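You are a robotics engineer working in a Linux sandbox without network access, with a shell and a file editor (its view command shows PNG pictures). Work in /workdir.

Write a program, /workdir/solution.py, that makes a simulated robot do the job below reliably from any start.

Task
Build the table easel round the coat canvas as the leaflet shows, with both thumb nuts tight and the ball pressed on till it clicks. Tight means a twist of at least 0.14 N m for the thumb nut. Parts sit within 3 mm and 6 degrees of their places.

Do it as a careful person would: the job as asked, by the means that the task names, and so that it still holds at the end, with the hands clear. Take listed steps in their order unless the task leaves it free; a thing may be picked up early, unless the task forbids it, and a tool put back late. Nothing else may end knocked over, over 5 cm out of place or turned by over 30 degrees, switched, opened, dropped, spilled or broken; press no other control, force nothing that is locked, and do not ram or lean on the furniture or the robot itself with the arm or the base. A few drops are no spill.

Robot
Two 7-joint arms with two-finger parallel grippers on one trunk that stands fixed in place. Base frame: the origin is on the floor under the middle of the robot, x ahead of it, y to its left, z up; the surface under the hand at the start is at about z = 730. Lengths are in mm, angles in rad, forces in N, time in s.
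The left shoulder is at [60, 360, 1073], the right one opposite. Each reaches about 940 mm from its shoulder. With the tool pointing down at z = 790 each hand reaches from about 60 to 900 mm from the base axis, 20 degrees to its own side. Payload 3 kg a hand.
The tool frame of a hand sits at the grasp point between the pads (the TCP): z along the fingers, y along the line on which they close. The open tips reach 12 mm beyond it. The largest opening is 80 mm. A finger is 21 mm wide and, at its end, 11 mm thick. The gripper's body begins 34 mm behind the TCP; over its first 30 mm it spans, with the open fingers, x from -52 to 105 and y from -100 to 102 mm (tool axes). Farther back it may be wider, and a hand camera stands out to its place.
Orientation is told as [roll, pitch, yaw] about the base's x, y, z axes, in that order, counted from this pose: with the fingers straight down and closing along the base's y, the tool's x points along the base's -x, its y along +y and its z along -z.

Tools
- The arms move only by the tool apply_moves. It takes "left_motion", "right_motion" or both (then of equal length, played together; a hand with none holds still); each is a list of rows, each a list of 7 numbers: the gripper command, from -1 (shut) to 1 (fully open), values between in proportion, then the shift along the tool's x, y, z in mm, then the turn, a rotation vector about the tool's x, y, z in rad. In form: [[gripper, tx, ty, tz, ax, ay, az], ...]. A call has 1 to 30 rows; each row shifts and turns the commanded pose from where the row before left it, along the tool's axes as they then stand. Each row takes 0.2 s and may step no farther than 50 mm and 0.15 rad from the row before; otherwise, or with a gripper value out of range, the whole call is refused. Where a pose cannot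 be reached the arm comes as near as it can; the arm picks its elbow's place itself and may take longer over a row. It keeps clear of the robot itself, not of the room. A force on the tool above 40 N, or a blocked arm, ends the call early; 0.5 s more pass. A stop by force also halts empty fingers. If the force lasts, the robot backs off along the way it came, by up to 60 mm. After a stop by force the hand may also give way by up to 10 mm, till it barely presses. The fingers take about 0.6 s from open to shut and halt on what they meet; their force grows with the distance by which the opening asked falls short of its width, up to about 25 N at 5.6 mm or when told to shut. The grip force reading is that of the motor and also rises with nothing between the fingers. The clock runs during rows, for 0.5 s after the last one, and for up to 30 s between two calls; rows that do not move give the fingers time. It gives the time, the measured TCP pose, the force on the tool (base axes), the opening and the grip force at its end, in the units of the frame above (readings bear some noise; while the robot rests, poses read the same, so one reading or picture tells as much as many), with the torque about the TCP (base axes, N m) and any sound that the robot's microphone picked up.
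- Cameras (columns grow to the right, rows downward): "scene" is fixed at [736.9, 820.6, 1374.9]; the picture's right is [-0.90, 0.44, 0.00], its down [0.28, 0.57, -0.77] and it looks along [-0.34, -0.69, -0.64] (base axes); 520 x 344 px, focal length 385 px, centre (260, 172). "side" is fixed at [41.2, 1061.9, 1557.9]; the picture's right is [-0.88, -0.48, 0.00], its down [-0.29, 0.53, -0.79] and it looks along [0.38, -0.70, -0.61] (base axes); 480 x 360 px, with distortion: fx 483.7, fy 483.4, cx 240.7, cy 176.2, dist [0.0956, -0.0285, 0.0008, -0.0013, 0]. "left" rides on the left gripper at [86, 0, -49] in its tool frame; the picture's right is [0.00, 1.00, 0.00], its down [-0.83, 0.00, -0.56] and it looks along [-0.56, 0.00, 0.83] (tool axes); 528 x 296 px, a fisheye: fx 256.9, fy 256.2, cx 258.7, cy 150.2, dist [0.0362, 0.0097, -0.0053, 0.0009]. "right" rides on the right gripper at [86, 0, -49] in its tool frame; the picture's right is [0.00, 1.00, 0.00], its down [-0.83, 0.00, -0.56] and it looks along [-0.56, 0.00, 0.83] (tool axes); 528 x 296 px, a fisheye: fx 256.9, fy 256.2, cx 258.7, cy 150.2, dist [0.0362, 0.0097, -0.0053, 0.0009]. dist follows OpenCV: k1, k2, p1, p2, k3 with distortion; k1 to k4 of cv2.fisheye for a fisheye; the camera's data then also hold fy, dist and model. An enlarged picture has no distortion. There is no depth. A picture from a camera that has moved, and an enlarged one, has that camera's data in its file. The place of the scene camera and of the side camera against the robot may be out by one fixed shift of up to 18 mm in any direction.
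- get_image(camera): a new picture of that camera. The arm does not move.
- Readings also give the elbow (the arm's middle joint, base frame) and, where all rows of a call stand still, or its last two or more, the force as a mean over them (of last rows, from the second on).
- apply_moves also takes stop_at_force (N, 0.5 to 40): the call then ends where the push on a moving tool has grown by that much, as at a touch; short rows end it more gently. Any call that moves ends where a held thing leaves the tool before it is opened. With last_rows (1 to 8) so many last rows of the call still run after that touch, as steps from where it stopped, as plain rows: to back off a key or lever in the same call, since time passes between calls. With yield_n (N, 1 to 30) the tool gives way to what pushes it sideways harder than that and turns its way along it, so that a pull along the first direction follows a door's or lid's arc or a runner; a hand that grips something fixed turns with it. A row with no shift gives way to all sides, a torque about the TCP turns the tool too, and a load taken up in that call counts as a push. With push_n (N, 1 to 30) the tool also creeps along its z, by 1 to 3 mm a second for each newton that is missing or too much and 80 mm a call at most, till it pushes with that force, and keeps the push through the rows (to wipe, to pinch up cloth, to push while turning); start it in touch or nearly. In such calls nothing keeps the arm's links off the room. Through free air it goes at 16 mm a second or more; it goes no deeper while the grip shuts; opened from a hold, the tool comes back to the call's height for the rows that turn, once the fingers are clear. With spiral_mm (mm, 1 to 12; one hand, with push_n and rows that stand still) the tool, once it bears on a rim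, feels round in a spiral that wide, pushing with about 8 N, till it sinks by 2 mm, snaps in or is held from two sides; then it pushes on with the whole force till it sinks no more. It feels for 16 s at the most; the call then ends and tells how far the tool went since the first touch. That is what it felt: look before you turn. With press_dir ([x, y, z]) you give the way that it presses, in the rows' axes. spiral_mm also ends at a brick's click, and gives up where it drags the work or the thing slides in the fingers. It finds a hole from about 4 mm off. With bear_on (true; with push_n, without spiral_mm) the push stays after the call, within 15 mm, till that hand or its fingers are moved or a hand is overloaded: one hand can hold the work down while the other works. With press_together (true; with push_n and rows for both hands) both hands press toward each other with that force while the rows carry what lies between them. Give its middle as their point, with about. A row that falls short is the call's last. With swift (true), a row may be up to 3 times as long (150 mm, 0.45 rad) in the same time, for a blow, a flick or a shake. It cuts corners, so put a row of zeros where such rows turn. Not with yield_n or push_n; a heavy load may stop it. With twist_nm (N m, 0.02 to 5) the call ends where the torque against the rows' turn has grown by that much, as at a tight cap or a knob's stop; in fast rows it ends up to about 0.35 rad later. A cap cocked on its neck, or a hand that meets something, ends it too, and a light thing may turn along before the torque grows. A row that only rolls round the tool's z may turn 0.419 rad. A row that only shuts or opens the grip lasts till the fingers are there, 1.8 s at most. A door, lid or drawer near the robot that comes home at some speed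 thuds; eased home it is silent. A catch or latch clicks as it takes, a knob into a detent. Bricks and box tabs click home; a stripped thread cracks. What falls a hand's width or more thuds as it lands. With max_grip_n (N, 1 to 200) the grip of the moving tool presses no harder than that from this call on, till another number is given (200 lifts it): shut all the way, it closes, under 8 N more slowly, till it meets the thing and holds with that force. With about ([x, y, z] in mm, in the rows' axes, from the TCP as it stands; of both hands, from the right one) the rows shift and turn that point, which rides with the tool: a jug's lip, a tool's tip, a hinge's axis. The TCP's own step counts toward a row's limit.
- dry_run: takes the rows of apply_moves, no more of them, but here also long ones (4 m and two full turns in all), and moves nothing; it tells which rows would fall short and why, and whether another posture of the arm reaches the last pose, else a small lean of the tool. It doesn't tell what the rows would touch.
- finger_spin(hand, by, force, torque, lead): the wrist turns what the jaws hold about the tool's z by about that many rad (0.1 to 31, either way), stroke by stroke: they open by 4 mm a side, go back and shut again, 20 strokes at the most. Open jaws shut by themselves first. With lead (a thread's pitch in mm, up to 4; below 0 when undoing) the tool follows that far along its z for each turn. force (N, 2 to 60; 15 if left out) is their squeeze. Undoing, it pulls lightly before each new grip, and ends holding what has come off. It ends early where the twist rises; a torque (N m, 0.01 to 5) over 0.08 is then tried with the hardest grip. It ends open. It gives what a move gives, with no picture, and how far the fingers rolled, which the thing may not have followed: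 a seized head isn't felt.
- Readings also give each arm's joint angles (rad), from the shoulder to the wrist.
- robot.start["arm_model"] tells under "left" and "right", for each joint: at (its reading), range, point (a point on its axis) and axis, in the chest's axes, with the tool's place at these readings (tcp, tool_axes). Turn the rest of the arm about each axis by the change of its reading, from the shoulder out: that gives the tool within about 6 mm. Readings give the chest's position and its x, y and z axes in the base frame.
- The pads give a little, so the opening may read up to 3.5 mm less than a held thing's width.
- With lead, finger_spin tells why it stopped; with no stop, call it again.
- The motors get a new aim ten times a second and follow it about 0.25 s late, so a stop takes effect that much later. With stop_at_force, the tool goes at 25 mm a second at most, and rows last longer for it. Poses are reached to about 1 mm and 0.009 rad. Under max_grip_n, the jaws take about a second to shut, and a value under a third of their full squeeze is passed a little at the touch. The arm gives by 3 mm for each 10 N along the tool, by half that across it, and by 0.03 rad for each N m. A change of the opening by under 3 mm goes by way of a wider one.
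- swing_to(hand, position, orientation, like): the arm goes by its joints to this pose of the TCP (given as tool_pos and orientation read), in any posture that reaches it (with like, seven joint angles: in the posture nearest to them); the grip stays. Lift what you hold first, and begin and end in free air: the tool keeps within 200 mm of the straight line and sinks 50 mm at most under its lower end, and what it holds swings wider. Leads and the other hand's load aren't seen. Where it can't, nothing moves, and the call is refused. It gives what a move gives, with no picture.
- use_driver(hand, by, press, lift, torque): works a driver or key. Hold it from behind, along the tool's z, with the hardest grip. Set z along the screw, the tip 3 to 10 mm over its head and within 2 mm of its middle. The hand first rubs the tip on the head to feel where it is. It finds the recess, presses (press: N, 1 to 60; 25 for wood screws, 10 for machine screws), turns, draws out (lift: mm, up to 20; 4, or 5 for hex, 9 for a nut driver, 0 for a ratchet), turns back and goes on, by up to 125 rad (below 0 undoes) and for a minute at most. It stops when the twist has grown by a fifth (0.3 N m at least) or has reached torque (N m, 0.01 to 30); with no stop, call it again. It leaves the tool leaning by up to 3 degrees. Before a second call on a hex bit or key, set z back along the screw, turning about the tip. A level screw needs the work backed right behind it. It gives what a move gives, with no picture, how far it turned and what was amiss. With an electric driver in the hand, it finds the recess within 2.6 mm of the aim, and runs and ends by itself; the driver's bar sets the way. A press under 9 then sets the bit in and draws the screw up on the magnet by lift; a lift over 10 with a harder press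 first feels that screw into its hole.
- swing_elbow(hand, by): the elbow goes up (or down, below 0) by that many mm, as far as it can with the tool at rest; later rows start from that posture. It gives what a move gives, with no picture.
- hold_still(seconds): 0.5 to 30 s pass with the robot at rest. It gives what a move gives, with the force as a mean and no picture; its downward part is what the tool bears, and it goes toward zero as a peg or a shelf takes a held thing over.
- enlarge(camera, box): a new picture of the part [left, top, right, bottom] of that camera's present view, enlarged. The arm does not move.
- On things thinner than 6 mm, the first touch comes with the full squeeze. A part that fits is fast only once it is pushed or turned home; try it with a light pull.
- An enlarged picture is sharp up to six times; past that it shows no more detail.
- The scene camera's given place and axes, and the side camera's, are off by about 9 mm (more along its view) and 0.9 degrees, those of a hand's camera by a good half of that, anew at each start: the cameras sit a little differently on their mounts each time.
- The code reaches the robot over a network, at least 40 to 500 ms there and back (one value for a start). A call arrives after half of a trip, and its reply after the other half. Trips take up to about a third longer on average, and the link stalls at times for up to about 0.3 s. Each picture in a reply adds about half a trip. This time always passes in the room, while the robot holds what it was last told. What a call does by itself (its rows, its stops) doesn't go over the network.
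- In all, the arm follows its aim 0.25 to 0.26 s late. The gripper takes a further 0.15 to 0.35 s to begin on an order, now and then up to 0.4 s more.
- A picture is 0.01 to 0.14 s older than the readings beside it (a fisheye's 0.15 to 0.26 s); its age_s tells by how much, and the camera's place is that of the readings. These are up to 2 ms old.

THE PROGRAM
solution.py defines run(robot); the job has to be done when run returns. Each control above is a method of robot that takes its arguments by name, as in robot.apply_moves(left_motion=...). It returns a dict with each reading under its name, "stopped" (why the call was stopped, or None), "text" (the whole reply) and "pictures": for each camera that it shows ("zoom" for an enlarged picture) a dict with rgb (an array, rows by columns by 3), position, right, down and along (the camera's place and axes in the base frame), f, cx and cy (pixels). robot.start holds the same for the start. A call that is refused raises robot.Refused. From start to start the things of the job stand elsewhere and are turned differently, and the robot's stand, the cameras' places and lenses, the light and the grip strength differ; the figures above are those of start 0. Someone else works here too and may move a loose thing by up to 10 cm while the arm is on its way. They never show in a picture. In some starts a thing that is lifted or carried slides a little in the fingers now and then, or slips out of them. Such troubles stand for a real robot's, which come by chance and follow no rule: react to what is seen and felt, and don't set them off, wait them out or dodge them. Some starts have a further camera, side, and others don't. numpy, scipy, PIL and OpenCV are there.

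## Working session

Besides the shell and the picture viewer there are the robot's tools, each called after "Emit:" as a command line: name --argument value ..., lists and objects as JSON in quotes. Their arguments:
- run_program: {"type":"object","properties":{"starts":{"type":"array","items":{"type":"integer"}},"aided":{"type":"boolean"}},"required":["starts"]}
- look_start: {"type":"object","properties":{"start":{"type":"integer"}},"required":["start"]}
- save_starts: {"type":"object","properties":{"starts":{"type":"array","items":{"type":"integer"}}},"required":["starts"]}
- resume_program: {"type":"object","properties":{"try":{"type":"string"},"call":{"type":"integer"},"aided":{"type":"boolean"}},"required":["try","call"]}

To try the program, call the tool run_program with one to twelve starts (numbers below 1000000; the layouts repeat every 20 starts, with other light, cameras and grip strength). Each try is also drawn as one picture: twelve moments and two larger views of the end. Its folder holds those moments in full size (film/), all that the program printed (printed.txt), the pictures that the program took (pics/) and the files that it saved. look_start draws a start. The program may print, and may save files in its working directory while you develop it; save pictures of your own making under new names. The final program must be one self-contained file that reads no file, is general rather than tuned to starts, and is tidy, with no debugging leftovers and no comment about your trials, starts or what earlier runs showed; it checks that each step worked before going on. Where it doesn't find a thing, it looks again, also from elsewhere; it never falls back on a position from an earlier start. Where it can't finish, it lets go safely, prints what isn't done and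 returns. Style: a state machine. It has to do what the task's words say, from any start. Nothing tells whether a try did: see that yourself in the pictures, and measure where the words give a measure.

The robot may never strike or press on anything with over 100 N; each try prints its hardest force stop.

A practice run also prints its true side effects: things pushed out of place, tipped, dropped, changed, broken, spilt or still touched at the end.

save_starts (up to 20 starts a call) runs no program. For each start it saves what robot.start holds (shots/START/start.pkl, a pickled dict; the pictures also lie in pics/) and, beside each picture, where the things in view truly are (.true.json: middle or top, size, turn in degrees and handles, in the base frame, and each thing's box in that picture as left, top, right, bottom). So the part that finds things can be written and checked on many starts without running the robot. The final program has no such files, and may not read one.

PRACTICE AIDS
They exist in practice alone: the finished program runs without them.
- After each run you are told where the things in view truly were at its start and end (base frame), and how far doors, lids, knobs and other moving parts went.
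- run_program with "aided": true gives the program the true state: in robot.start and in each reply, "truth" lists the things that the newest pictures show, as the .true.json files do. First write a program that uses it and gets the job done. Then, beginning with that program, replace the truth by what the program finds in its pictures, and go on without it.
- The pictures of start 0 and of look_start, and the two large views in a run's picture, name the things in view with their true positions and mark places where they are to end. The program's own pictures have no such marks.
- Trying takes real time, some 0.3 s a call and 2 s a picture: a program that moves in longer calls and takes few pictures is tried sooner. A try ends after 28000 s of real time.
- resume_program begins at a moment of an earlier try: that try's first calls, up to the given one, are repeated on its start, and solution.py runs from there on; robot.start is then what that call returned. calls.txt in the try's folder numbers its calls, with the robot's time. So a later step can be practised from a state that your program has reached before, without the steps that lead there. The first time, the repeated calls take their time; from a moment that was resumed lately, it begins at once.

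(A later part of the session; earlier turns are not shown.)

```bash
cd /workdir; cat src/j_handling.py
```

```text
# ---------------------------------------------------------------------------
# Taking hold, fitting in and letting go
# ---------------------------------------------------------------------------

HOPS = 14                  # how often a part is tried at a hole before it is looked at again
DIP = 3.5                  # a part has found its hole once it is this far in
CANT = 7.0                 # how much higher the second hole of the ledge or the rail is held than the first
GIVE = 0.15                # of the arm, mm for each N across the tool
FULL_GRIP = 200.0
TIPS = {'drawer': 118.5 * X}                           # the end that goes in first, if not the origin


def come_up(arm, tool):
    """Bring the open fingers straight up to a pose round a part."""
    if (arm.feel(tool @ frame(-12 * Z), 5) or arm.feel(tool, 5, pace=2.5)) and gap(arm.pose, tool)[0] > 3.5:
        raise Trouble('the fingers met something on their way')


def shut_on(arm, width, force=FULL_GRIP, slack=0.0):
    arm.set_opening(0, max_grip_n=force)
    if abs(arm.opening + 1 - width + slack / 2) > (3.5 if width > 6 else 2.8) + slack / 2:
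        raise Trouble(f'the fingers shut to {arm.opening:.0f} mm on a part that is {width:.0f} mm wide')


def grasp(arm, part, tool, grip):
    come_up(arm, tool)
    shut_on(arm, grip.width, slack=grip.slack)
    note('closed', arm.opening, grip.width, p6(inv(tool) @ arm.pose), arm.force)  # dev
    arm.held, arm.width = part, grip.width - grip.slack
    arm.grasp = grip.pose @ frame(apply(inv(tool), arm.pose[:3, 3]) * (1, 0, 1))


def back_out(world, arm):
    """Draw the hand straight back till it is clear, or as far as the arm reaches."""
    space = Space(world, arm)
    poses = np.array([arm.aim @ frame(-distance * Z) for distance in (20, 40, STROKE, 80, 100, 120, 140)])
    poses = poses[:max(np.cumprod(arm.chain.solve(poses, arm.q)[1] < 5).sum(), 1)]
    arm.move(next((pose for pose in poses[2:] if space.hand(pose, arm.opening) > 15), poses[:3][-1]))


def release(world, arm, opening):
    arm.held = None
    arm.set_opening(opening)
    note('released', arm.force, arm.opening)  # dev
    back_out(world, arm)


def get_clear(world, arm):
    """Open an idle hand that has shut on something, and take it away from what it is close to."""
    if arm.grip == -1 and arm.opening > 2:
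        arm.set_opening(arm.opening + 10)
    space = Space(world, arm)
    if min(space.hand(arm.pose, arm.opening), space.height(arm.pose, arm.opening) - 15) < 12:
        back_out(world, arm)


class Insertion:
    """Feeds a held part into its place with a light touch. Each further attempt searches more widely."""

    def __init__(self, arm, easel, step, attempt):
        self.arm, self.easel, self.step, self.part = arm, easel, step, arm.held
        self.axis, self.entry = unit(step.way[0]), np.linalg.norm(step.way[0])
        self.spread = 0.3 + 0.15 * min(attempt, 4)
        self.aside = np.zeros(3)
        self.point = TIPS.get(step.kind, np.zeros(3))      # the point of the part that is being fed

    def straight(self, distance):
        return self.easel.place(self.step, distance * self.axis)

    def canted(self, name, distance, other):
        """The part with one hole over the named upright at a distance, and the second hole at another."""
        hole = PLACES[name][1, 3] * Y
        over = apply(self.easel.place_on(name, self.step), hole + distance * self.axis)
        cant = turn((distance - other) / (2 * hole[1]) * X)
        return frame(over, self.straight(distance)[:3, :3]) @ cant @ frame(-hole)

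    def tool(self, pose):
        return pose @ frame(self.aside) @ self.arm.grasp

    def miss(self):
        return self.easel.miss(self.step, self.part, self.point)

    def approach(self, way):
        """Go by the way's outer points to just before the hole."""
        for pose in way:
            if self.arm.feel(self.tool(pose), 4, pace=2.5) and self.miss()[0] > self.entry + DIP + 2:
                raise Trouble(f'the {self.step.name} met something on its way in')
            self.arm.trim()

    def feed(self, pose_at, goal, force, pace):
        """Advance till the part is that short of its place.

        Where it catches on the rim, it is lifted and tried just beside; where it binds inside, it gives way.
        """
        arm, across = self.arm, swing(Z, self.axis)[:, :2]
        for tries in range(1, HOPS + 1):
            stopped, (depth, offset) = arm.feel(self.tool(pose_at(goal)), force, pace), self.miss()
            push = self.straight(0)[:3, :3].T @ arm.force
            note('  caught' if stopped else '  fed', depth, tries, offset, 'aside', self.aside, 'F', push)  # dev
            if not stopped or depth < max(goal, 0) + 1.8:
                return
            if depth > self.entry - 2.5:
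                lifted = pose_at(max(depth + 2.5, self.entry + 1.5))
                above = self.tool(lifted)
                self.aside = self.spread * np.sqrt(tries) * across @ (np.cos(2.4 * tries), np.sin(2.4 * tries))
                arm.move(above, self.tool(lifted), pace=2)
                arm.trim()
            else:
                self.aside = self.aside + GIVE * across @ across.T @ push
                arm.move(self.tool(pose_at(depth + 1)), pace=2)
        raise Trouble(f'the {self.step.name} does not find its way in')

    def enter(self):
        """Find the way into the hole, or onto one upright and then the other."""
        step, seek = self.step, FITS[self.step.kind].seek
        before, inside = self.entry + DIP, self.entry - DIP
        way = [self.easel.place(step, offset) for offset in step.way[:0:-1]]
        if len(step.on) == 1:
            self.approach([*way, self.straight(before)])
            self.feed(self.straight, inside, seek, 0.5)
            self.aside = 0.7 * self.miss()[1]
            return
        near, far = sorted(step.on, key=lambda name: abs(PLACES[name][1, 3] - self.arm.grasp[1, 3]))
        for name, pose_at in ((near, lambda distance: self.canted(near, distance, distance + CANT)),
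                              (far, lambda distance: self.canted(far, distance, inside))):
            self.point = PLACES[name][1, 3] * Y
            self.approach([*way * (name == near), pose_at(before)])
            self.feed(pose_at, inside, seek, 0.5)
            self.aside = np.zeros(3)
        self.point = np.zeros(3)

    def drive(self, goal):
        """Go on from just inside the hole; slowly at the end."""
        force = FITS[self.step.kind].push
        for short, pace in ((max(goal, 4), 3 if self.entry > 25 else 1.2), (goal, 0.7)):
            if self.miss()[0] > short + 2.5:
                self.feed(self.straight, short, force, pace)

    def press(self):
        """Go on till the part bears with its whole push, wherever that is."""
        self.arm.feel(self.tool(self.straight(-14)), FITS[self.step.kind].push, pace=0.7)
        note('  pressed', self.miss(), self.straight(0)[:3, :3].T @ self.arm.force)  # dev


# ---------------------------------------------------------------------------
# Turning a thumb nut
# ---------------------------------------------------------------------------

NUT_WIDTH, NUT_LEAD = 23.4, 1.0
NUT_TWIST = 0.21           # N m; a good margin over what counts as tight
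NUT_TOUCH = 0.09           # the twist that tells of the seat
LIGHT_GRIP = 10.0          # the fingers slip at this grip before the box would turn


def plan_stroke(world, rig, nut, seat):
    """The best run of tool poses clockwise round a nut, and the option that it begins with.

    The tool leans as far as the arm's reach calls for, and still turns about the thread.
    """
    berth, best = Berth(world, rig, nut, [seat, seat @ frame(2 * Z)], (9,)), (HOPELESS, None, None)
    turns = symmetries('nut')[::-1]
    for arm, lean in itertools.product(rig.arms, np.arange(-32, 33, 8) * DEG):
        height = 3 + FINGER_TIP * np.cos(lean) + FINGER_HALF * abs(np.sin(lean))
        holds = turns @ tool_frame(height * Z, rot(lean * Y) @ -Z, Y)
        costs, postures, _ = berth.strains(arm, holds)
        for i in np.flatnonzero(costs < 5):
            costs[i] += berth.rate(holds[i], NUT_WIDTH)[0] + HOPELESS * (berth.space.links(postures[i], arm) < 20)
        for first, count in itertools.product(range(len(turns)), range(4, 14)):
            run = np.arange(first, first + count) % len(turns)
            cost = costs[run].max() + 10 / count + 2 * abs(lean)
            if cost < best[0] and np.abs(np.diff(postures[run], axis=0)).max() < 0.7:
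                rises = NUT_LEAD / len(turns) * np.arange(count)[::-1]
                stroke = [seat @ frame(rise * Z) @ hold for rise, hold in zip(rises, holds[run])]
                best = cost, stroke, Option(cost, arm, None, stroke[0], NUT_WIDTH + 9, posture=postures[first])
    if not best[1]:
        raise Trouble('the fingers cannot get at the thumb nut')
    return best[1:]


def turn_once(arm, stroke, pace, grip, twist):
    """Grip a nut, turn it along some poses, and come back open; tells whether a twist ended the turn."""
    opening = 40 * (arm.grip + 1)
    shut_on(arm, NUT_WIDTH, grip)
    before = arm.force, arm.moment  # dev
    stopped = arm.follow(stroke[1:], pace, twist_nm=twist)
    note('  stroke', stopped, gap(stroke[0], arm.pose), 'F', before[0], arm.force, 'M', before[1], arm.moment, arm.opening)  # dev
    arm.set_opening(opening)
    arm.move(*stroke[np.argmin([gap(pose, arm.pose)[1] for pose in stroke])::-1], pace=18)
    if stopped and 'twist' not in stopped and 'torque' not in stopped:
        raise Trouble(f'the turn of the thumb nut was stopped: {stopped}')
    return bool(stopped)


def screw_down(arm, stroke, height):
    """Turn a nut, that is about that high over its seat, down its thread; tells whether it got tight."""
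    for _ in range(int((height + 2) / NUT_LEAD * 24 / (len(stroke) - 1)) + 1):
        if turn_once(arm, stroke, 18, LIGHT_GRIP, NUT_TOUCH):
            if any(turn_once(arm, stroke[:4], 3.8, FULL_GRIP, NUT_TWIST) for _ in range(3)):
                return True
    return False


def unscrew(arm, stroke, turns):
    arm.move(*stroke, pace=18)
    for _ in range(int(turns * 24 / (len(stroke) - 1)) + 1):
        turn_once(arm, stroke[::-1], 10, FULL_GRIP, 2 * NUT_TWIST)
    arm.move(*stroke[::-1], pace=18)
```

```bash
cd /workdir; cat src/k_builder.py
```

```text
# ---------------------------------------------------------------------------
# The state machine
# ---------------------------------------------------------------------------

State = enum.Enum('State', 'SURVEY FORESEE NEXT_STEP FIND PICK CARRY HAND_OVER PUT_DOWN ALIGN INSERT CONFIRM '
                           'SCREW VERIFY PUSH RECOVER FINISH GIVE_UP DONE')
AT_EASEL = (State.INSERT, State.CONFIRM, State.SCREW, State.PUSH)
PATIENCE = 12              # how often one step may come back to the same state


class Builder:
    """Builds the easel step by step. Each state is a method that gives the next state."""

    def __init__(self, robot):
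        self.rig, self.world = Rig(robot), World()
        self.scout, self.easel = Scout(self.rig, self.world), None
        self.state, self.failed = State.SURVEY, None
        self.visits = Counter()            # of each state, in the present step
        self.step = self.part = self.arm = None
        self.views = None                  # of the part where it lies
        self.option = None                 # the planned use of a grip
        self.errands = []                  # parts that are only to be set aside, the last one first
        self.set_aside = []                # in the present step
        self.way_back = None               # the part's pose and the fingers' opening where it was taken
        self.fastened = False              # the nut has been felt to be tight, or the ball heard to click
        self.doubts = 0                    # looks in a row that did not show the part in its place
        self.reviews = 0

    def run(self):
        while self.state is not State.DONE:
            checkpoint(self)  # dev
            self.visits[self.state] += 1
            try:
                self.state = getattr(self, self.state.name.lower())()
            except Trouble as trouble:
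                print(f'{self.state.name}: {trouble}')
                note('TROUBLE', trouble)  # dev
                if self.state is not State.RECOVER:
                    self.failed = self.state
                if self.option and self.state not in (State.FIND, State.VERIFY, State.RECOVER):
                    self.option.arm.snags.append(self.option.tool)
                self.state = State.RECOVER
            if self.visits[self.state] >= PATIENCE:
                self.state = State.GIVE_UP

    # ----- measuring the present step's part against its place -----

    def place(self, offset=(0, 0, 0)):
        return self.easel.place(self.step, offset)

    def shortfall(self):
        return self.easel.miss(self.step, self.part)[0]

    def watch(self, points, ahead=()):
        """Pictures of some points, from the working hand and from the free one at several places.

        They are chosen to tell best where things are across the part's way in. The free hand ends
        well clear of the poses ahead of the working one.
        """
        watcher, middle = self.rig.other(self.arm), points.mean(0)
        size = 2 * np.linalg.norm(points - middle, axis=1).max() + 60
        axis = self.place()[:3, :3] @ unit(self.step.way[0])
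        views = [self.arm.picture(middle, size)]

        def dislike(directions):
            sights = [unit(view.eye - middle) * (1 if i else 0.6) for i, view in enumerate(views)]
            known = 1.05 * np.eye(3) + sum(s @ s * np.eye(3) - np.outer(s, s) for s in sights)
            spread = np.linalg.inv(known - directions[:, :, None] * directions[:, None])
            return (2.5 * np.log(np.trace(spread, axis1=1, axis2=2) - spread @ axis @ axis)
                    + sum(2.0 * (directions @ sight > 0.97) for sight in sights[1:]))

        for distance, clear_of in ((170, ()), (170, ()), (250, ahead))[:3 if ahead else 2]:
            if go_and_see(self.world, watcher, points, max(distance, size), dislike, [self.part], clear_of,
                          (54, 41, 29, 17)):
                views.append(watcher.picture(middle, size))
            elif clear_of:
                park(self.world, watcher)
        return views

    def glance(self):
        """A picture of the part from each hand as it stands."""
        return [arm.picture(self.part.centre, 2 * self.part.shape.radius + 60) for arm in self.rig.arms]

    def with_box(self, views):
        """The views and a wider one, after they have been used to follow the box."""
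        views = [*views, self.rig.other(self.arm).picture(self.easel.box.centre, 280)]
        self.easel.follow_box(views)
        return views

    def play(self):
        """The certainty of the held part's pose: it can slide between the pads and turn about their line."""
        tilt = 0.02 if self.part.kind in ROUND else 0.003
        return certainty((4, 0.2, 4, tilt, 0.02 if self.part.kind == 'ball' else 0.07, tilt), self.part, self.arm.pose)

    def measure_grasp(self, views):
        """See how the part lies in the fingers."""
        arm, part, others = self.arm, self.part, self.world.screens(self.part)
        slides = [np.eye(4), *[frame(d * axis) for d in (-6, 6) for axis in (X, Z)], turn(0.13 * Y), turn(-0.13 * Y)]
        starts = [arm.pose @ slide @ inv(arm.grasp) for slide in slides[:5 if part.kind == 'ball' else 7]]
        pose, share = best_fit(part.shape, starts, views, others, self.play(), 0.06)
        note('in hand', p6(inv(arm.pose) @ pose @ arm.grasp), share)  # dev
        part.pose, arm.grasp = pose, inv(pose) @ arm.pose
        return share

    def measure_held(self, views):
        """Renew the poses of the held part and of the easel from the same pictures."""
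        arm, part = self.arm, self.part
        self.measure_grasp(views)
        self.easel.measure(self.with_box(views), [Tie(part, None, part.pose, self.play())])
        note('joint', p6(inv(arm.pose) @ part.pose @ arm.grasp), 'supports', [p6(inv(self.easel.box.pose @ PLACES[name]) @ self.easel.parts[name].pose) for name in self.step.on])  # dev
        snap(self.state.name, views, [(t.shape, t.pose) for t in (part, *self.easel.parts.values())], self.world.screens())  # dev
        arm.grasp = inv(part.pose) @ arm.pose

    def locate(self, views):
        """Look for the loose part along its way in; tells whether it is there."""
        part, step, views = self.part, self.step, self.with_box(views)
        others, axis = self.world.screens(part), unit(step.way[0])
        starts = [self.place(short * axis) for short in np.arange(0, max(self.shortfall(), 0) + 6, 5)]
        play = FITS[step.kind].play + np.r_[0.7 + 3 * np.abs(axis), 0, 0, 0]
        last, part.pose = part.pose, starts[0]
        part.pose = best_fit(part.shape, starts, views, others, certainty(play, part, starts[0]))[0]
        self.easel.measure(views, self.easel.ties(step, part, slack=3))
        share, count = agreement(part.shape, part.pose, views, others, 0.7)
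        note('locate', p6(inv(self.place()) @ part.pose), share, count)  # dev
        snap(self.state.name, views, [(t.shape, t.pose) for t in (part, *self.easel.parts.values())], self.world.screens())  # dev
        if share < 0.55 or count < 30:
            part.pose = last
            return False
        return True

    # ----- states -----

    def survey(self):
        self.world.things, self.world.mat = [], None
        self.scout.survey()
        note('world', p6(self.world.mat.pose), p6(self.scout.box.pose), self.scout.missing(), [p6(a.camera.offset) for a in self.rig.arms])  # dev
        self.easel = Easel(self.world, self.scout.box)
        return State.FORESEE

    def foresee(self):
        """Parts that the growing easel would shut in are to be set aside first."""
        self.errands = [part for part in self.world.loose() if self.easel.shuts_in(self.rig, part)]
        note('errands', [(t.kind, t.centre) for t in self.errands])  # dev
        return State.NEXT_STEP

    def next_step(self):
        self.visits.clear()
        self.fastened, self.option, self.set_aside = False, None, []
        for arm in self.rig.arms:
            arm.snags = []
        self.step = next((step for step in STEPS if step.name not in self.easel.parts), None)
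        return State.FIND if self.step else State.FINISH

    def berth(self, world):
        return None if self.errands else self.easel.berth(world, self.rig, self.step, self.part)

    def plan_from_table(self, world):
        takes = plan_takes(world, self.rig, self.part, rough=bool(self.errands))
        return plan_route(world, self.rig, self.part, takes, self.berth(world))

    def find(self):
        """Look at the part, and choose a grip from which it can go on; what is in the way is set aside first."""
        wanted = self.errands[-1] if self.errands else Thing(self.step.kind, self.place())
        part, self.views = self.scout.find(wanted.kind, wanted.centre)
        self.part = part
        route, snagged = self.plan_from_table(self.world), self.visits[State.PICK] > 1 + self.visits[State.CARRY]
        if route.cost > 7 or snagged:
            points = [outline_points(part)]
            if not self.errands:
                points += [apply(self.place(offset), part.shape.vertices) for offset in offsets_in(self.step)]
            movable = [thing for thing in self.world.loose() if thing not in (part, *self.errands, *self.set_aside)]
            thing = hindrance(self.world, np.vstack(points), movable, route.cost + 3 * snagged, self.plan_from_table)
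            note('hindrance', route.cost, thing and thing.kind)  # dev
            if thing:
                self.errands.append(thing)
                return State.FIND
        if not route.by:
            if self.errands:
                return self.end_errand()
            if part in self.set_aside:
                self.set_aside = []
                raise Trouble(f'the {self.step.name} cannot be gripped where it lies')
            self.errands.append(part)
            return State.FIND
        self.option = route.option.before
        note('part', p6(self.part.pose), 'plan', route.by, self.option.arm.side, self.option.cost, route.option.cost, 'grip', p6(self.option.grip.pose), 'z', self.option.tool[:3, 2], self.option.opening)  # dev
        return State.PICK

    def end_errand(self):
        self.set_aside += [self.part, self.errands.pop()]
        self.visits = Counter({State.RECOVER: self.visits[State.RECOVER]})
        return State.FIND

    def pick(self):
        """Take a last look at the part from above it, and take it up."""
        take, part = self.option, self.part
        arm = self.arm = self.scout.take_turn(take.arm)
        arm.set_opening(take.opening)
        travel(self.world, arm, take.tool @ frame(-STROKE * Z), take.posture)
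        view, others = arm.picture(part.centre, 2 * part.shape.radius + 30), self.world.screens(part)
        pose = fit(part.shape, part.pose, [*self.views, view], (2, 1.5, 1, 0.7), (2, 2, 1, 0.003, 0.003, 0.03), others)
        share, count = agreement(part.shape, pose, [view], others, 1.0)
        note('last look', p6(inv(part.pose) @ pose), share, count)  # dev
        snap('pick', [*self.views, view], [(part.shape, pose)], others)  # dev
        if count > 15 and share < 0.45:
            raise Trouble(f'the {part.kind} is no longer where it was')
        self.way_back = pose, take.opening
        grasp(arm, part, pose @ inv(part.pose) @ take.tool, take.grip)
        arm.move(shifted(arm.aim, 15 * Z), shifted(arm.aim, 60 * Z))
        return State.CARRY

    def holds(self):
        return [Option(0, self.arm, Grip(self.arm.grasp, max(self.arm.width, self.arm.opening - 2), 0))]

    def back_again(self):
        """The option of putting the held part back where it was taken."""
        pose, opening = self.way_back
        return self.holds()[0]._replace(tool=pose @ self.arm.grasp, opening=max(opening, self.arm.opening + 8))

    def carry(self):
        """Take the part to where it waits at the easel, or else see to a change of the grip."""
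        arm, berth = self.arm, self.berth(self.world)
        route = plan_route(self.world, self.rig, self.part, self.holds(), berth)
        if not route.by:
            self.option = self.back_again()
            return State.PUT_DOWN
        self.option = route.option
        note('route', route.by, route.option.cost, 'z', route.option.tool[:3, 2], 'x', route.option.tool[:3, 0], route.option.opening, route.option.stop)  # dev
        if route.by != 'direct':
            return State.HAND_OVER if route.by == 'hand_over' else State.PUT_DOWN
        arm.grasp = inv(berth.way[0]) @ self.option.tool
        goal = berth.way[-1] @ arm.grasp
        if gap(arm.pose, goal)[0] > 20 or not try_travel(self.world, arm, goal, arm.q):
            travel(self.world, self.scout.take_turn(arm), goal, self.option.posture)
        return State.ALIGN

    def hand_over(self):
        giver, taker, part, passing = self.arm, self.option.arm, self.part, self.option
        self.scout.take_turn(giver)
        if not any(try_travel(self.world, giver, pose) for pose in meetings(self.world, giver, passing)):
            raise Trouble('the hands find no place to meet')
        taker.set_opening(passing.opening)
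        planned = giver.grasp
        self.measure_grasp(self.watch(outline_points(part)))
        if (np.array(gap(inv(planned), inv(giver.grasp))) > (2.5, 0.08)).any():
            return State.CARRY
        moved = (giver.pose @ inv(giver.grasp) - giver.pose @ inv(planned))[:3, 3]
        tool = giver.pose @ passing.tool
        tool = tool @ frame((moved @ tool[:3, 1]) * Y)
        travel(self.world, taker, tool @ frame(-STROKE * Z))
        hold = inv(giver.pose @ inv(planned)) @ giver.pose @ passing.tool
        grasp(taker, part, tool, passing.grip._replace(pose=hold))
        self.arm = taker
        release(self.world, giver, giver.width + PASSING_SPARE)
        park(self.world, giver)
        return State.CARRY

    def put_down(self):
        arm, put = self.scout.take_turn(self.arm), self.option
        travel(self.world, arm, shifted(put.tool, 60 * Z), put.posture)
        if not (arm.feel(shifted(put.tool, 8 * Z), 3) or arm.feel(shifted(put.tool, -8 * Z), 3, pace=1.2)):
            raise Trouble('the table was not felt')
        note('put', p6(inv(put.tool) @ arm.pose))  # dev
        release(self.world, arm, put.opening)
        return self.end_errand() if self.errands else State.FIND

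    def align(self):
        """Measure how the part lies in the fingers and against its place."""
        arm, part, step = self.arm, self.part, self.step
        ahead = [self.place(offset) @ arm.grasp for offset in offsets_in(step)[::2]]
        ahead += [arm.pose, ahead[0] @ frame(-STROKE * Z)]
        entry = apply(self.place(step.way[-1]), part.shape.vertices[::1 + len(part.shape.vertices) // 40])
        planned = arm.grasp
        self.measure_held(self.watch(np.vstack([outline_points(part), entry]), ahead))
        return State.CARRY if (np.array(gap(planned, arm.grasp)) > (4, 0.08)).any() else State.INSERT

    def insert(self):
        """Bring the part to the mouth of its hole, find the way in with a light touch, and push it home."""
        step = self.step
        insertion = Insertion(self.arm, self.easel, step, self.visits[State.INSERT])
        self.rig.heard = ''
        insertion.enter()
        if step.kind in ('nut', 'ball'):
            insertion.press()
        else:
            insertion.drive(FITS[step.kind].let_go[self.option.stop] or -4.0)
        self.fastened = 'click' in self.rig.heard
        note('heard', [line for line in self.rig.heard.split('\n') if not line.startswith(('left', 'right', 'chest', 'clock', 'stopped in'))])  # dev
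        return State.CONFIRM

    def confirm(self):
        """Let go only when the pictures show that the part has gone in."""
        step = self.step
        self.measure_held(self.glance())
        depth, aside = self.easel.miss(step, self.part, TIPS.get(step.kind, np.zeros(3)))
        note('confirm', p6(inv(self.place()) @ self.part.pose))  # dev
        if depth > max(np.linalg.norm(step.way[0]) - 2.5, 3) or depth < -6 or np.linalg.norm(aside) > 3.5:
            raise Trouble(f'the {step.name} did not go in')
        release(self.world, self.arm, self.option.opening)
        return State.SCREW if step.kind == 'nut' else State.VERIFY

    def screw(self):
        """Turn the nut down its stud till it is tight. One that has bound on the way is first turned back."""
        stroke, self.option = plan_stroke(self.world, self.rig, self.part, self.place())
        note('stroke plan', self.option.arm.side, self.option.cost, len(stroke), stroke[0][:3, 2], stroke[-1][:3, 2], self.option.posture)  # dev
        arm = self.arm = self.scout.take_turn(self.option.arm)
        arm.set_opening(self.option.opening)
        travel(self.world, arm, stroke[0] @ frame(-STROKE * Z), self.option.posture)
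        come_up(arm, stroke[0])
        if self.fastened:
            unscrew(arm, stroke, 1.5)
        self.fastened = screw_down(arm, stroke, max(self.shortfall(), 0) + 1.5 * self.fastened)
        back_out(self.world, arm)
        arm.set_opening(60, max_grip_n=FULL_GRIP)
        return State.VERIFY

    def verify(self):
        """See that the part is there, and how far in."""
        part, kind = self.part, self.step.kind
        points = np.vstack([outline_points(part), apply(self.place() @ inv(part.pose), outline_points(part))])
        watching = gap(self.rig.other(self.arm).pose, rest_pose(self.rig.other(self.arm)))[0] > 10
        if not (watching and self.locate(self.glance())) and not self.locate(self.watch(points)):
            return self.not_there()
        self.doubts = 0
        again = State.SCREW if kind == 'nut' else State.PUSH
        if self.shortfall() > (1.5 if self.visits[again] < 2 else 2.5):
            return again
        if kind in ('nut', 'ball') and not self.fastened and self.visits[again] < 3:
            return again
        part.built_in, self.easel.parts[self.step.name] = True, part
        return State.NEXT_STEP

    def not_there(self):
        """The part is not seen in its place: look with the other hand, and then for where it has gone."""
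        self.doubts += 1
        if self.doubts < 2:
            self.arm = self.rig.other(self.arm)
            return State.VERIFY
        print(f'The {self.step.name} is not in its place.')
        self.doubts, self.fastened = 0, False
        self.scout.look_for(self.part)
        return State.FIND

    def push(self):
        """Press the part home with the fingertips."""
        axis, out = unit(self.step.way[0]), self.shortfall() + 12
        way = [self.place(short * axis) for short in np.linspace(0, out, int(out / 18) + 2)]
        options = Berth(self.world, self.rig, self.part, way, (0,)).extend(
            fresh_options(self.rig.arms, pokes(self.step.kind)))
        if not options:
            raise Trouble(f'the fingers cannot get at the {self.step.name}')
        option = self.option = options[0]
        arm, hold = self.scout.take_turn(option.arm), inv(way[0]) @ option.tool
        self.arm, start = arm, way[-1] @ hold
        note('reach', arm.side, option.cost, p6(hold), option.tool[:3, 2])  # dev
        arm.set_opening(0)
        travel(self.world, arm, start @ frame(-30 * Z), option.posture)
        arm.move(start)
        force = FITS[self.step.kind].push * min(1 + 0.3 * (self.visits[State.PUSH] - 1), 2)
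        end = self.place((-14 if self.step.kind == 'ball' else -3) * axis) @ hold
        self.rig.heard = ''
        stopped = arm.feel(end, min(force, 37), pace=1.0)
        self.fastened |= 'click' in self.rig.heard
        note('pushed', stopped, p6(inv(self.place()) @ arm.pose @ inv(hold)), arm.force, self.fastened)  # dev
        arm.move(start)
        back_out(self.world, arm)
        arm.set_opening(60)
        return State.VERIFY

    def recover(self):
        """Get the hands clear, and take the step up again from where it stands."""
        world, part = self.world, self.part
        for arm in self.rig.arms:
            if not arm.held:
                get_clear(world, arm)
        if self.failed in (State.SURVEY, State.FORESEE, State.FINISH):
            return self.failed
        holder = next((arm for arm in self.rig.arms if arm.held), None)
        if holder:
            self.arm = holder
            if self.failed in AT_EASEL:
                offsets = offsets_in(self.step)
                near = np.argmin([gap(self.place(offset), part.pose)[0] for offset in offsets])
                holder.move(*[self.place(offset) @ holder.grasp for offset in offsets[near + 1:] or offsets[-1:]],
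                            pace=3)
            elif world.lift(part.shape, part.pose) < 30:
                holder.move(shifted(holder.aim, 50 * Z))
        if self.easel.lost:
            self.easel.move_to(self.scout.find_box())
        if holder:
            return State.CARRY
        if self.failed in (*AT_EASEL, State.VERIFY):
            return State.VERIFY
        if part in world.loose() and world.lift(part.shape, part.pose) > 14:
            self.scout.look_for(part)
        elif self.failed is State.PICK and self.visits[State.PICK] % 3 == 2:
            self.scout.take_stock()
        return State.FIND

    def finish(self):
        """Take the hands away."""
        for arm in self.rig.arms:
            park(self.world, arm)
        print('The easel is built.')
        return State.DONE

    def give_up(self):
        """Put down what is held, take the hands away, and tell what is not done."""
        for arm in self.rig.arms:
            with contextlib.suppress(Trouble):
                if arm.held:
                    self.arm, self.option = arm, self.back_again()
                    self.put_down()
            with contextlib.suppress(Trouble):
                if arm.held:
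                    arm.feel(shifted(arm.aim, -500 * Z), 3)
                    release(self.world, arm, arm.width + 10)
                get_clear(self.world, arm)
                park(self.world, arm)
        done = self.easel.parts if self.easel else ()
        print('Not done:', ', '.join(step.name for step in STEPS if step.name not in done))
        return State.DONE


def run(robot):
    cv2.setNumThreads(1)
    Builder(robot).run()
```

```bash
cd /workdir; cat src/d_arms.py src/i_steps.py
```

```text
# ---------------------------------------------------------------------------
# The arms: their reach, their outline, and their commands
# ---------------------------------------------------------------------------

SIDES = ('left', 'right')
TOOL_DOWN = np.diag([-1.0, 1.0, -1.0])
MOUNT = frame((86.2, 0, -48.6), tool_frame((0, 0, 0), (-0.5636, 0, 0.8260), (-0.8260, 0, -0.5636))[:3, :3])
LENS = (257.0, np.array([258.7, 150.2]), np.array([528, 296]))    # focal length, centre, size
FINGER_TIP, FINGER_HALF = 12.0, 10.5


class Trouble(Exception):
    """A step did not work out."""


class Refusal(Trouble):
    """The robot would not carry out a command."""


@functools.lru_cache(maxsize=None)
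def hand_boxes(opening):
    """The hand as boxes in tool axes: middles and half sizes. The first eight are the fingers."""
    spans = [((-FINGER_HALF, FINGER_HALF), sorted((side * opening / 2, side * (opening / 2 + thickness))), z)
             for side in (-1, 1)
             for thickness, z in ((12.5, (5, FINGER_TIP)), (16.5, (-4, 5)), (20.5, (-14, -4)), (26, (-36, -14)))]
    spans += [((-32, 30.5), (-101, 102), (-112, -34)), ((-44, 44), (-92, 92), (-152, -110)),     # body and wrist
              ((-52, -30), (-18, 18), (-83, -45)), ((-39, -30), (-27, 27), (-83, -45))]
    spans += [(x, (-half, half), z) for x, half, z in (                                           # the camera
        ((30, 40), 6, (-100, -70)), ((30, 45), 11, (-112, -81)), ((40, 62), 6, (-93, -76)), ((62, 80), 11, (-88, -68)),
        ((84, 97), 14, (-84, -50)), ((73, 103), 14, (-82, -59)), ((74, 109), 14, (-76, -67)))]
    spans = np.array(spans, float)
    return spans.mean(2), (spans[..., 1] - spans[..., 0]) / 2


def box_corners(middles, halves):
    signs = np.array(list(itertools.product((-1, 1), repeat=3)))
    return middles[:, None] + signs * halves[:, None]


def box_distance(points, middles, halves):
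    """Each point's distance from the nearest of the boxes; below 0 inside."""
    points, middles, halves = (np.asarray(a.T, np.float32, 'C') for a in (points, middles, halves))
    out = np.abs(points[:, None] - middles[..., None]) - halves[..., None]
    return (np.sqrt((np.maximum(out, 0) ** 2).sum(0)) + np.minimum(out.max(0), 0)).min(0)


@functools.lru_cache(maxsize=None)
def hand_shape(opening):
    shape = Shape()
    for corners in box_corners(*hand_boxes(opening)):
        shape.solid(corners)
    return shape.done(spacing=7.0)


@functools.lru_cache(maxsize=None)
def finger_shape(opening):
    """The fingers, a little enlarged, as they screen the hand's own camera."""
    shape = Shape()
    middles, halves = hand_boxes(opening)
    for corners in box_corners(middles[:8], halves[:8] + (0, 1, 0)):
        shape.solid(corners)
    return shape.done(spacing=30.0)


class Chain:
    """One arm's joints, for many postures at a time."""

    def __init__(self, model, chest):
        self.at = np.array(model['at'])
        self.low, self.high = np.array(model['range']).T
        self.middle = (self.low + self.high) / 2
        self.points = apply(chest, model['point'])
        self.axes = unit(model['axis']) @ chest[:3, :3].T
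        self.tool = chest @ frame(model['tcp'], np.array(model['tool_axes']).T)
        self.skews = np.array([np.cross(np.eye(3), a) for a in self.axes])

    def forward(self, q):
        """Tool poses, and the points and axes of the joints."""
        q = np.atleast_2d(q) - self.at
        R, t = np.tile(np.eye(3), (len(q), 1, 1)), np.zeros((len(q), 3))
        points, axes = [], []
        for angle, point, axis, K in zip(q.T, self.points, self.axes, self.skews):
            points.append(R @ point + t)
            axes.append(R @ axis)
            R = R @ (np.eye(3) + np.sin(angle)[:, None, None] * K
                     + (1 - np.cos(angle))[:, None, None] * (K @ K))
            t = points[-1] - R @ point
        T = np.tile(np.eye(4), (len(q), 1, 1))
        T[:, :3, :3], T[:, :3, 3] = R @ self.tool[:3, :3], R @ self.tool[:3, 3] + t
        return T, np.stack(points, 1), np.stack(axes, 1)

    def _guess(self, targets):
        """An elbow-up posture that faces each target, with the hand rolled to suit."""
        q = np.tile([0, 0.1, 0, 1.9, 0, 1.1, -0.8], (len(targets), 1))
        out = targets[:, :3, 3] - 200 * targets[:, :3, 2] - self.points[0]
        q[:, 0] = np.arctan2(out[:, 1], out[:, 0]) * np.sign(self.axes[0, 2])
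        T, _, axes = self.forward(q)
        D = T[:, :3, :3].transpose(0, 2, 1) @ targets[:, :3, :3]
        roll = np.arctan2(D[:, 1, 0] - D[:, 0, 1], D[:, 0, 0] + D[:, 1, 1])
        q[:, 6] += roll * np.sign((axes[:, 6] * T[:, :3, 2]).sum(1))
        q[:, 6] -= 2 * np.pi * np.round((q[:, 6] - self.middle[6]) / (2 * np.pi))
        return q

    def solve(self, targets, start=None):
        """Joint angles for the poses, and how much strain each means (inf: out of reach)."""
        targets = np.reshape(targets, (-1, 4, 4))
        q = self._guess(targets) if start is None else np.array(np.broadcast_to(start, (len(targets), 7)))
        half, size, busy = self.high - self.middle - 0.03, np.ones(len(q)), np.arange(len(q))
        for i in range(40):
            now = np.clip(q[busy], self.middle - half, self.middle + half)
            T, points, axes = self.forward(now)
            error = np.hstack([(targets[busy, :3, 3] - T[:, :3, 3]) / 300, Rotation.from_matrix(
                targets[busy, :3, :3] @ T[:, :3, :3].transpose(0, 2, 1)).as_rotvec()])
            q[busy], size[busy] = now, np.linalg.norm(error, axis=1)
            outward = (now - self.middle) / half
            J = np.concatenate([np.cross(axes, T[:, None, :3, 3] - points) / 300, axes], 2)
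            pull = -(0.15 * now * [0, 0, 1, 0, 0.15, 0, 0] + 0.3 * outward ** 15) * (i < 28)
            wanted = error / np.maximum(1, size[busy] / 0.4)[:, None] - np.einsum('nji,nj->ni', J, pull)
            free = J * (1.02 - outward ** 24)[..., None]            # a joint near its end is spared
            damped = free.transpose(0, 2, 1) @ J + 0.002 * np.eye(6)
            going = (i < 39) & ((i < 16) | (size[busy] > 5e-4))
            q[busy[going]] += (pull + (free @ np.linalg.solve(damped, wanted[..., None]))[..., 0])[going]
            busy = busy[going]
            if not len(busy):
                break
        room = np.minimum(q - self.low, self.high - q)
        strain = ((np.maximum(0, 1 - room / 0.35) ** 2).sum(1) * 3 + 0.25 * q[:, 2] ** 2 + 0.08 * q[:, 4] ** 2
                  + 6 * np.maximum(0, 0.95 - q[:, 3]) ** 2 + 40 * np.maximum(0, 0.75 - q[:, 3]) ** 2
                  + 2 * np.maximum(0, 0.35 - q[:, 5]) ** 2)
        return q, np.where(size < 2e-3, strain, np.inf)

    def pieces(self, q):
        """The arm up to the hand as rods: their ends and radii."""
        T, points, _ = self.forward(q)
        shoulder, bend, elbow, wrist, last = points[0, [1, 2, 3, 4, 6]]
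        back = T[0, :3, 2]
        return [(shoulder, bend, 75), (elbow, wrist, 62), (wrist, last - 112 * back, 52),
                (last - 112 * back, last - 45 * back, 47)]

    def links(self, q):
        """Balls that cover those rods: middles and radii."""
        pieces = list(zip(self.pieces(q), (5, 10, 4, 4)))
        return (np.vstack([np.linspace(a, b, n) for (a, b, _), n in pieces]),
                np.concatenate([np.full(n, r) for (_, _, r), n in pieces]))


class Arm:
    """One arm with its gripper and camera."""

    def __init__(self, rig, side):
        self.rig, self.side = rig, side
        self.outward = Y if side == 'left' else -Y
        self.chain = Chain(rig.start['arm_model'][side],
                           frame(rig.start['chest position'], np.array(rig.start['chest axes']).T))
        self.camera = Camera()
        self.held, self.grasp = None, None    # the part in the fingers, and the tool's pose in its axes
        self.width = 0.0                      # of the part, where it is held
        self.snags = []                       # tool poses that have led to trouble in the present step
        self.read(rig.start)
        self.aim = self.pose                  # the commanded pose
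        self.grip = 1.0

    def read(self, reply):
        R = Rotation.from_euler('xyz', reply[self.side + '_orientation']).as_matrix() @ TOOL_DOWN
        self.pose = frame(reply[self.side + '_tool_pos'], R)
        self.q = np.array(reply[self.side + '_joint angles'])
        self.force = np.array(reply[self.side + '_ft_force'])
        self.opening = reply[self.side + '_opening']
        self.moment = np.array(reply[self.side + '_moment'])  # dev
        if self.held:
            self.held.pose = self.pose @ inv(self.grasp)

    def rows(self, poses, pace):
        rows, last = [], self.aim
        for pose in poses:
            distance, angle = gap(last, pose)
            n, first = int(np.ceil(max(distance / pace, angle / min(0.008 * pace, 0.14), 1e-6))), last
            for i in range(n):
                following = between(first, pose, (i + 1) / n)
                step, last = inv(last) @ following, following
                rows.append([self.grip, *map(float, step[:3, 3]), *map(float, rotvec(step))])
        return rows

    def send(self, rows, **options):
        """Play rows, and keep track of the commanded pose."""
        reply = self.rig.call('apply_moves', **{self.side + '_motion': rows}, **options)
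        start, stopped = self.aim, reply['stopped']
        for row in rows:
            self.aim = self.aim @ frame(row[1:4], rot(row[4:]))
        if stopped and "row's line" in stopped:
            line, gone = (np.r_[T[:3, 3], 200 * rotvec(T)] for T in (inv(start) @ self.aim, inv(start) @ self.pose))
            self.aim = between(start, self.aim, gone @ line / (line @ line + 1e-9))
        elif stopped:
            self.aim = self.pose
        self.check_hold()
        return reply

    def follow(self, poses, pace, **options):
        """Play poses one after the other; gives why the arm stopped early, or None."""
        rows = self.rows(poses, pace)
        for i in range(0, len(rows), 30):
            stopped = self.send(rows[i:i + 30], **options)['stopped']
            if stopped:
                return stopped
        return None

    def move(self, *poses, pace=8.0):
        """Go along straight lines through free air."""
        stopped = self.follow(poses, pace)
        distance, angle = gap(self.pose, self.aim)
        if stopped or distance > 8 or angle > 0.05:
            self.aim = self.pose
            raise (Trouble if stopped else Refusal)(f'the {self.side} arm did not get there: {stopped or "it fell short"}')

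    def feel(self, pose, force, pace=5.0):
        """Go slowly and straight to a pose; tells whether a push of that force ended it first."""
        return bool(self.follow([pose], pace, stop_at_force=force))

    def trim(self):
        """Take some of the miss of a free move for a lasting one, which the next moves make up for."""
        self.aim = between(self.aim, self.pose, 0.35)

    def swing(self, pose, posture):
        """Go through free air by the joints, so that the elbow ends where it is meant to."""
        angles = Rotation.from_matrix(pose[:3, :3] @ TOOL_DOWN).as_euler('xyz')
        reply = self.rig.call('swing_to', hand=self.side, position=pose[:3, 3].tolist(),
                              orientation=angles.tolist(), like=posture.tolist())
        self.aim = pose
        if reply['stopped'] or gap(self.pose, pose)[0] > 6:
            self.aim = self.pose
            self.check_hold()
            raise Trouble(f'the {self.side} arm was stopped: {reply["stopped"]}')
        self.check_hold()

    def check_hold(self):
        if self.held and self.opening < max(self.width - 7, 1):
            kind, self.held = self.held.kind, None
            raise Trouble(f'the {kind} slipped out of the fingers')

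    def set_opening(self, width, **options):
        self.grip = float(np.clip(width / 40 - 1, -1, 1))
        self.send([[self.grip, 0, 0, 0, 0, 0, 0]], **options)

    def outline(self):
        """The hand and the arm, as they screen the other hand's camera."""
        rods, ball = Shape(), unit([v for v in itertools.product((-1, 0, 1), repeat=3) if any(v)])
        for a, b, radius in self.chain.pieces(self.q):
            rods.solid(np.vstack([a + radius * ball, b + radius * ball]))
        return [(hand_shape(round(self.opening)), self.pose), (rods.done(300.0), np.eye(4))]

    def picture(self, point, size):
        """An enlarged picture of about size mm round a point."""
        self.rig.come_to_rest()
        focal, centre, frame_size = LENS
        q = apply(inv(self.pose @ MOUNT @ self.camera.offset), point)
        off = max(np.hypot(q[0], q[1]), 1e-6)
        angle = np.arctan2(off, q[2])
        middle = centre + focal * angle * (1 + 0.036 * angle ** 2) * q[:2] / off
        half = float(np.clip(focal * np.arctan(size / 2 / np.linalg.norm(q)), 30, 147))
        middle = np.clip(middle, half, frame_size - half)
        box = [int(v) for v in (*(middle - half), *(middle + half))]
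        picture = self.rig.robot.enlarge(camera=self.side, box=box)['pictures']['zoom']
        view = View(picture, self.camera)
        self.pose = view.given @ inv(MOUNT)
        if self.held:
            self.held.pose = self.pose @ inv(self.grasp)
        view.screens = [(finger_shape(round(self.opening)), self.pose), *self.rig.other(self).outline()]
        return view


class Rig:
    """Both arms, kept up to date with each reply of the robot."""

    def __init__(self, robot):
        self.robot, self.start = robot, robot.start
        self.arms = [Arm(self, side) for side in SIDES]
        self.resting = True
        self.heard = ''                       # all that the robot has told since this was last cleared

    def other(self, arm):
        return self.arms[arm is self.arms[0]]

    def call(self, tool, **arguments):
        try:
            reply = getattr(self.robot, tool)(**arguments)
        except self.robot.Refused as refusal:
            raise Refusal(f'{tool} was refused: {refusal}') from None
        for arm in self.arms:
            arm.read(reply)
        self.resting = tool == 'hold_still'
        self.heard += reply['text']
        return reply

    def come_to_rest(self):
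        """Pictures are older than their readings, so the arms must have stood for a moment."""
        if not self.resting:
            self.call('hold_still', seconds=0.6)
# ---------------------------------------------------------------------------
# The leaflet's steps, and the easel as it grows
# ---------------------------------------------------------------------------

SOCKET_DEPTH, MAST_DEPTH = 19.4, 13.0
LEDGE_LEVEL = PEG_HOLE + 6.35
RAIL_TOP = SHOULDER + 18
HOVER = 16.0               # how far from its hole a part waits while it is lined up


def on_easel(x, y, z, R=None):
    """A pose in the box's axes; x, y and z count along the leaning easel, from between the uprights' feet."""
    return SOCKETS @ frame((x, y, z - SOCKET_DEPTH), R)


# place: the part's pose in the box's axes; on: the earlier steps' parts that it fits to;
# way: its offsets from that place, in its own axes, from where it enters outward.
Step = namedtuple('Step', 'name kind place on way')
SIDE_Y = {'right': -POST_Y, 'left': POST_Y}
UPRIGHTS = ['right upright', 'left upright']
STEPS = [
    *[Step(f'{side} upright', 'upright', on_easel(0, y, 0), ['box'], [SOCKET_DEPTH * Z])
      for side, y in SIDE_Y.items()],
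    *[Step(f'{side} peg', 'peg', on_easel(PEG_PIN - 7, y, PEG_HOLE, swing(Z, -X)), [f'{side} upright'], [PEG_PIN * Z])
      for side, y in SIDE_Y.items()],
    Step('ledge', 'ledge', on_easel(0, 0, LEDGE_LEVEL), UPRIGHTS,
         [(SHOULDER - LEDGE_LEVEL) * Z, (STUD_TOP - LEDGE_LEVEL) * Z]),
    Step('head rail', 'rail', on_easel(0, 0, SHOULDER), UPRIGHTS, [(STUD_TOP - SHOULDER) * Z]),
    *[Step(f'{side} thumb nut', 'nut', on_easel(0, y, RAIL_TOP), [f'{side} upright'], [(STUD_TOP - RAIL_TOP) * Z])
      for side, y in SIDE_Y.items()],
    Step('mast', 'mast', on_easel(0, 0, RAIL_TOP - MAST_DEPTH), ['head rail'], [MAST_DEPTH * Z]),
    Step('canvas', 'canvas', on_easel(-22.5, 0, LEDGE_LEVEL + 12), ['ledge'], [5 * Z, 11 * Z, 11 * Z - 8 * X]),
    Step('clamp', 'clamp', on_easel(0, 0, LEDGE_LEVEL + 162), ['mast'], [27 * Z, 37 * Z]),
    Step('ball', 'ball', on_easel(0, 0, RAIL_TOP - MAST_DEPTH + 88), ['mast'], [10 * Z]),
    Step('drawer', 'drawer', frame((-77.5, 0, SLOT_Z[0] + 0.5)), ['box'], [-118.5 * X]),
    Step('pot', 'pot', frame((*RING, DECK)), ['box'], [6.5 * Z]),
    Step('brush', 'brush', frame((CLIP_X, 24.4, DECK + 13)), ['box'], [8 * Z])]
PLACES = {'box': np.eye(4), **{step.name: step.place for step in STEPS}}

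# seek: the push (N) that tells of a rim; push: the one that takes the part home (harder level pushes
# would slide the box); let_go: how far short of its place the hand may leave it;
# play: how far it may be off its place once it is in, along and about its axes.
Fit = namedtuple('Fit', 'seek push let_go play')
FITS = {'upright': Fit(6, 8, (0,), (0.4, 0.4, 0.3, 0.015, 0.025, 0.025)),
        'peg': Fit(3, 3.5, (0, 4, 8), (0.4, 0.4, 1.5, 0.04, 0.04, 0.1)),
        'ledge': Fit(2.5, 5, (53, 58, 70), (0.5, 0.5, 0.7, 0.02, 0.05, 0.03)),
        'rail': Fit(3, 5, (0,), (0.7, 0.7, 0.4, 0.02, 0.02, 0.04)),
        'nut': Fit(4, 4, (4.5,), (0.3, 0.3, 0.7, 0.02, 0.02, 0.1)),
        'mast': Fit(5, 7, (0,), (0.5, 0.5, 0.4, 0.04, 0.06, 0.04)),
        'canvas': Fit(3, 4, (0,), (1.5, 2.5, 0.5, 0.01, 0.06, 0.02)),
        'clamp': Fit(4, 4, (0,), (0.5, 0.5, 1.5, 0.04, 0.06, 0.05)),
        'ball': Fit(5, 30, (0,), (0.3, 0.3, 0.7, 0.03, 0.03, 0.1)),
        'drawer': Fit(2.5, 3.5, (62, 75), (1.0, 0.7, 0.4, 0.01, 0.01, 0.01)),
        'pot': Fit(4, 4, (0,), (0.4, 0.4, 0.3, 0.01, 0.01, 0.1)),
        'brush': Fit(3, 3, (0, 2, 4, 6), (0.7, 2.0, 0.7, 0.01, 0.1, 0.02))}


def offsets_in(step):
    """A part's offsets from its place: where the hand may let it go, and on out to where it waits."""
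    offsets = [short * unit(step.way[0]) for short in FITS[step.kind].let_go]
    stops = [offsets[-1], *step.way]
    stops.append(stops[-1] + HOVER * unit(stops[-1] - stops[-2]))
    for a, b in zip(stops, stops[1:]):
        offsets += list(np.linspace(a, b, int(np.linalg.norm(b - a) / 18) + 2)[1:])
    return offsets


class Easel:
    """The box and the parts that are built on it, by the names of their steps."""

    def __init__(self, world, box):
        self.world, self.box, self.parts = world, box, {'box': box}
        self.lost = False

    def place_on(self, name, step):
        return self.parts[name].pose @ inv(PLACES[name]) @ step.place

    def place(self, step, offset=(0, 0, 0)):
        """A part's pose at an offset from its place, going by how the parts that carry it really stand."""
        poses = [self.place_on(name, step) @ frame(offset) for name in step.on]
        if len(poses) == 1:
            return poses[0]
        right, left = (apply(pose, y * Y) for pose, y in zip(poses, SIDE_Y.values()))
        return tool_frame((right + left) / 2, poses[0][:3, 2] + poses[1][:3, 2], left - right)

    def miss(self, step, part, point=np.zeros(3)):
        """How far a point of a part is short of its place along the way in, and its offset across that way."""
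        axis = unit(step.way[0])
        offset = apply(inv(self.place(step)) @ part.pose, point) - point
        return offset @ axis, offset - (offset @ axis) * axis

    def berth(self, world, rig, step, part):
        """Where a step's part is built in."""
        return Berth(world, rig, part, [self.place(step, offset) for offset in offsets_in(step)], (10, 6),
                     len(FITS[step.kind].let_go), watched=True)

    def shuts_in(self, rig, part):
        """Whether the box or the easel will be in the way of taking a loose part up, by the time of its turn."""
        turn_of_part = max((i for i, step in enumerate(STEPS) if step.kind == part.kind), default=0)
        now, then = (self.world.without(*self.world.loose()) for _ in range(2))
        then.things += [Thing(step.kind, self.box.pose @ step.place) for step in STEPS[:turn_of_part]]
        later = awkwardness(then, rig, part)
        return later > 3 and later > min(awkwardness(now, rig, part) + 2, HOPELESS - 1)

    def ties(self, step, part, slack=0.0):
        """What binds a part to those that carry it, if it may be short of its place by about slack."""
        play = FITS[step.kind].play + np.r_[slack * np.abs(unit(step.way[0])), 0, 0, 0]
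        short = self.miss(step, part)[0] * unit(step.way[0]) * (slack > 0)
        joints = [y * Y for y in SIDE_Y.values()] if len(step.on) > 1 else [0 * Y]
        return [Tie(part, self.parts[name], inv(PLACES[name]) @ step.place @ frame(short),
                    certainty(play, part, part.pose @ frame(joint))) for name, joint in zip(step.on, joints)]

    def move_to(self, pose):
        self.lost, change = False, pose @ inv(self.box.pose)
        for part in self.parts.values():
            part.pose = change @ part.pose

    def follow_box(self, views):
        """The box can slide: move it, with all that is on it, to where the pictures show it."""
        box, others = self.box, self.world.screens(self.box)
        starts = [shifted(box.pose, offset) for offset in (0 * X, 6 * X, -6 * X, 6 * Y, -6 * Y)]
        pose, share = best_fit(box.shape, starts, views, others, (4, 4, 0.05, 1e-4, 1e-4, 0.03), 0.08)
        count = agreement(box.shape, pose, views, others)[1]
        note('box', p6(inv(box.pose) @ pose), share, count)  # dev
        if count > 80 and share > 0.45 and (np.array(gap(pose, box.pose)) > (2.0, 0.015)).any():
            self.move_to(pose)
        if count > 200 and share < 0.35:
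            self.lost = True
            raise Trouble('the box is no longer where it was')

    def measure(self, views, more=()):
        """Renew the poses of all that is built, and of the things in further ties, from the same pictures."""
        ties = [Tie(self.box, None, self.box.pose, certainty((1, 1, 0.05, 1e-4, 1e-4, 0.008))), *more]
        ties += [tie for step in STEPS if step.name in self.parts for tie in self.ties(step, self.parts[step.name])]
        adjust(ties, views, (4, 3, 2, 1.5, 1, 0.7), self.world.standing())
        note('easel', p6(self.box.pose), [p6(inv(v.given @ v.camera.offset) @ v.pose)[:3] for v in views])  # dev
```

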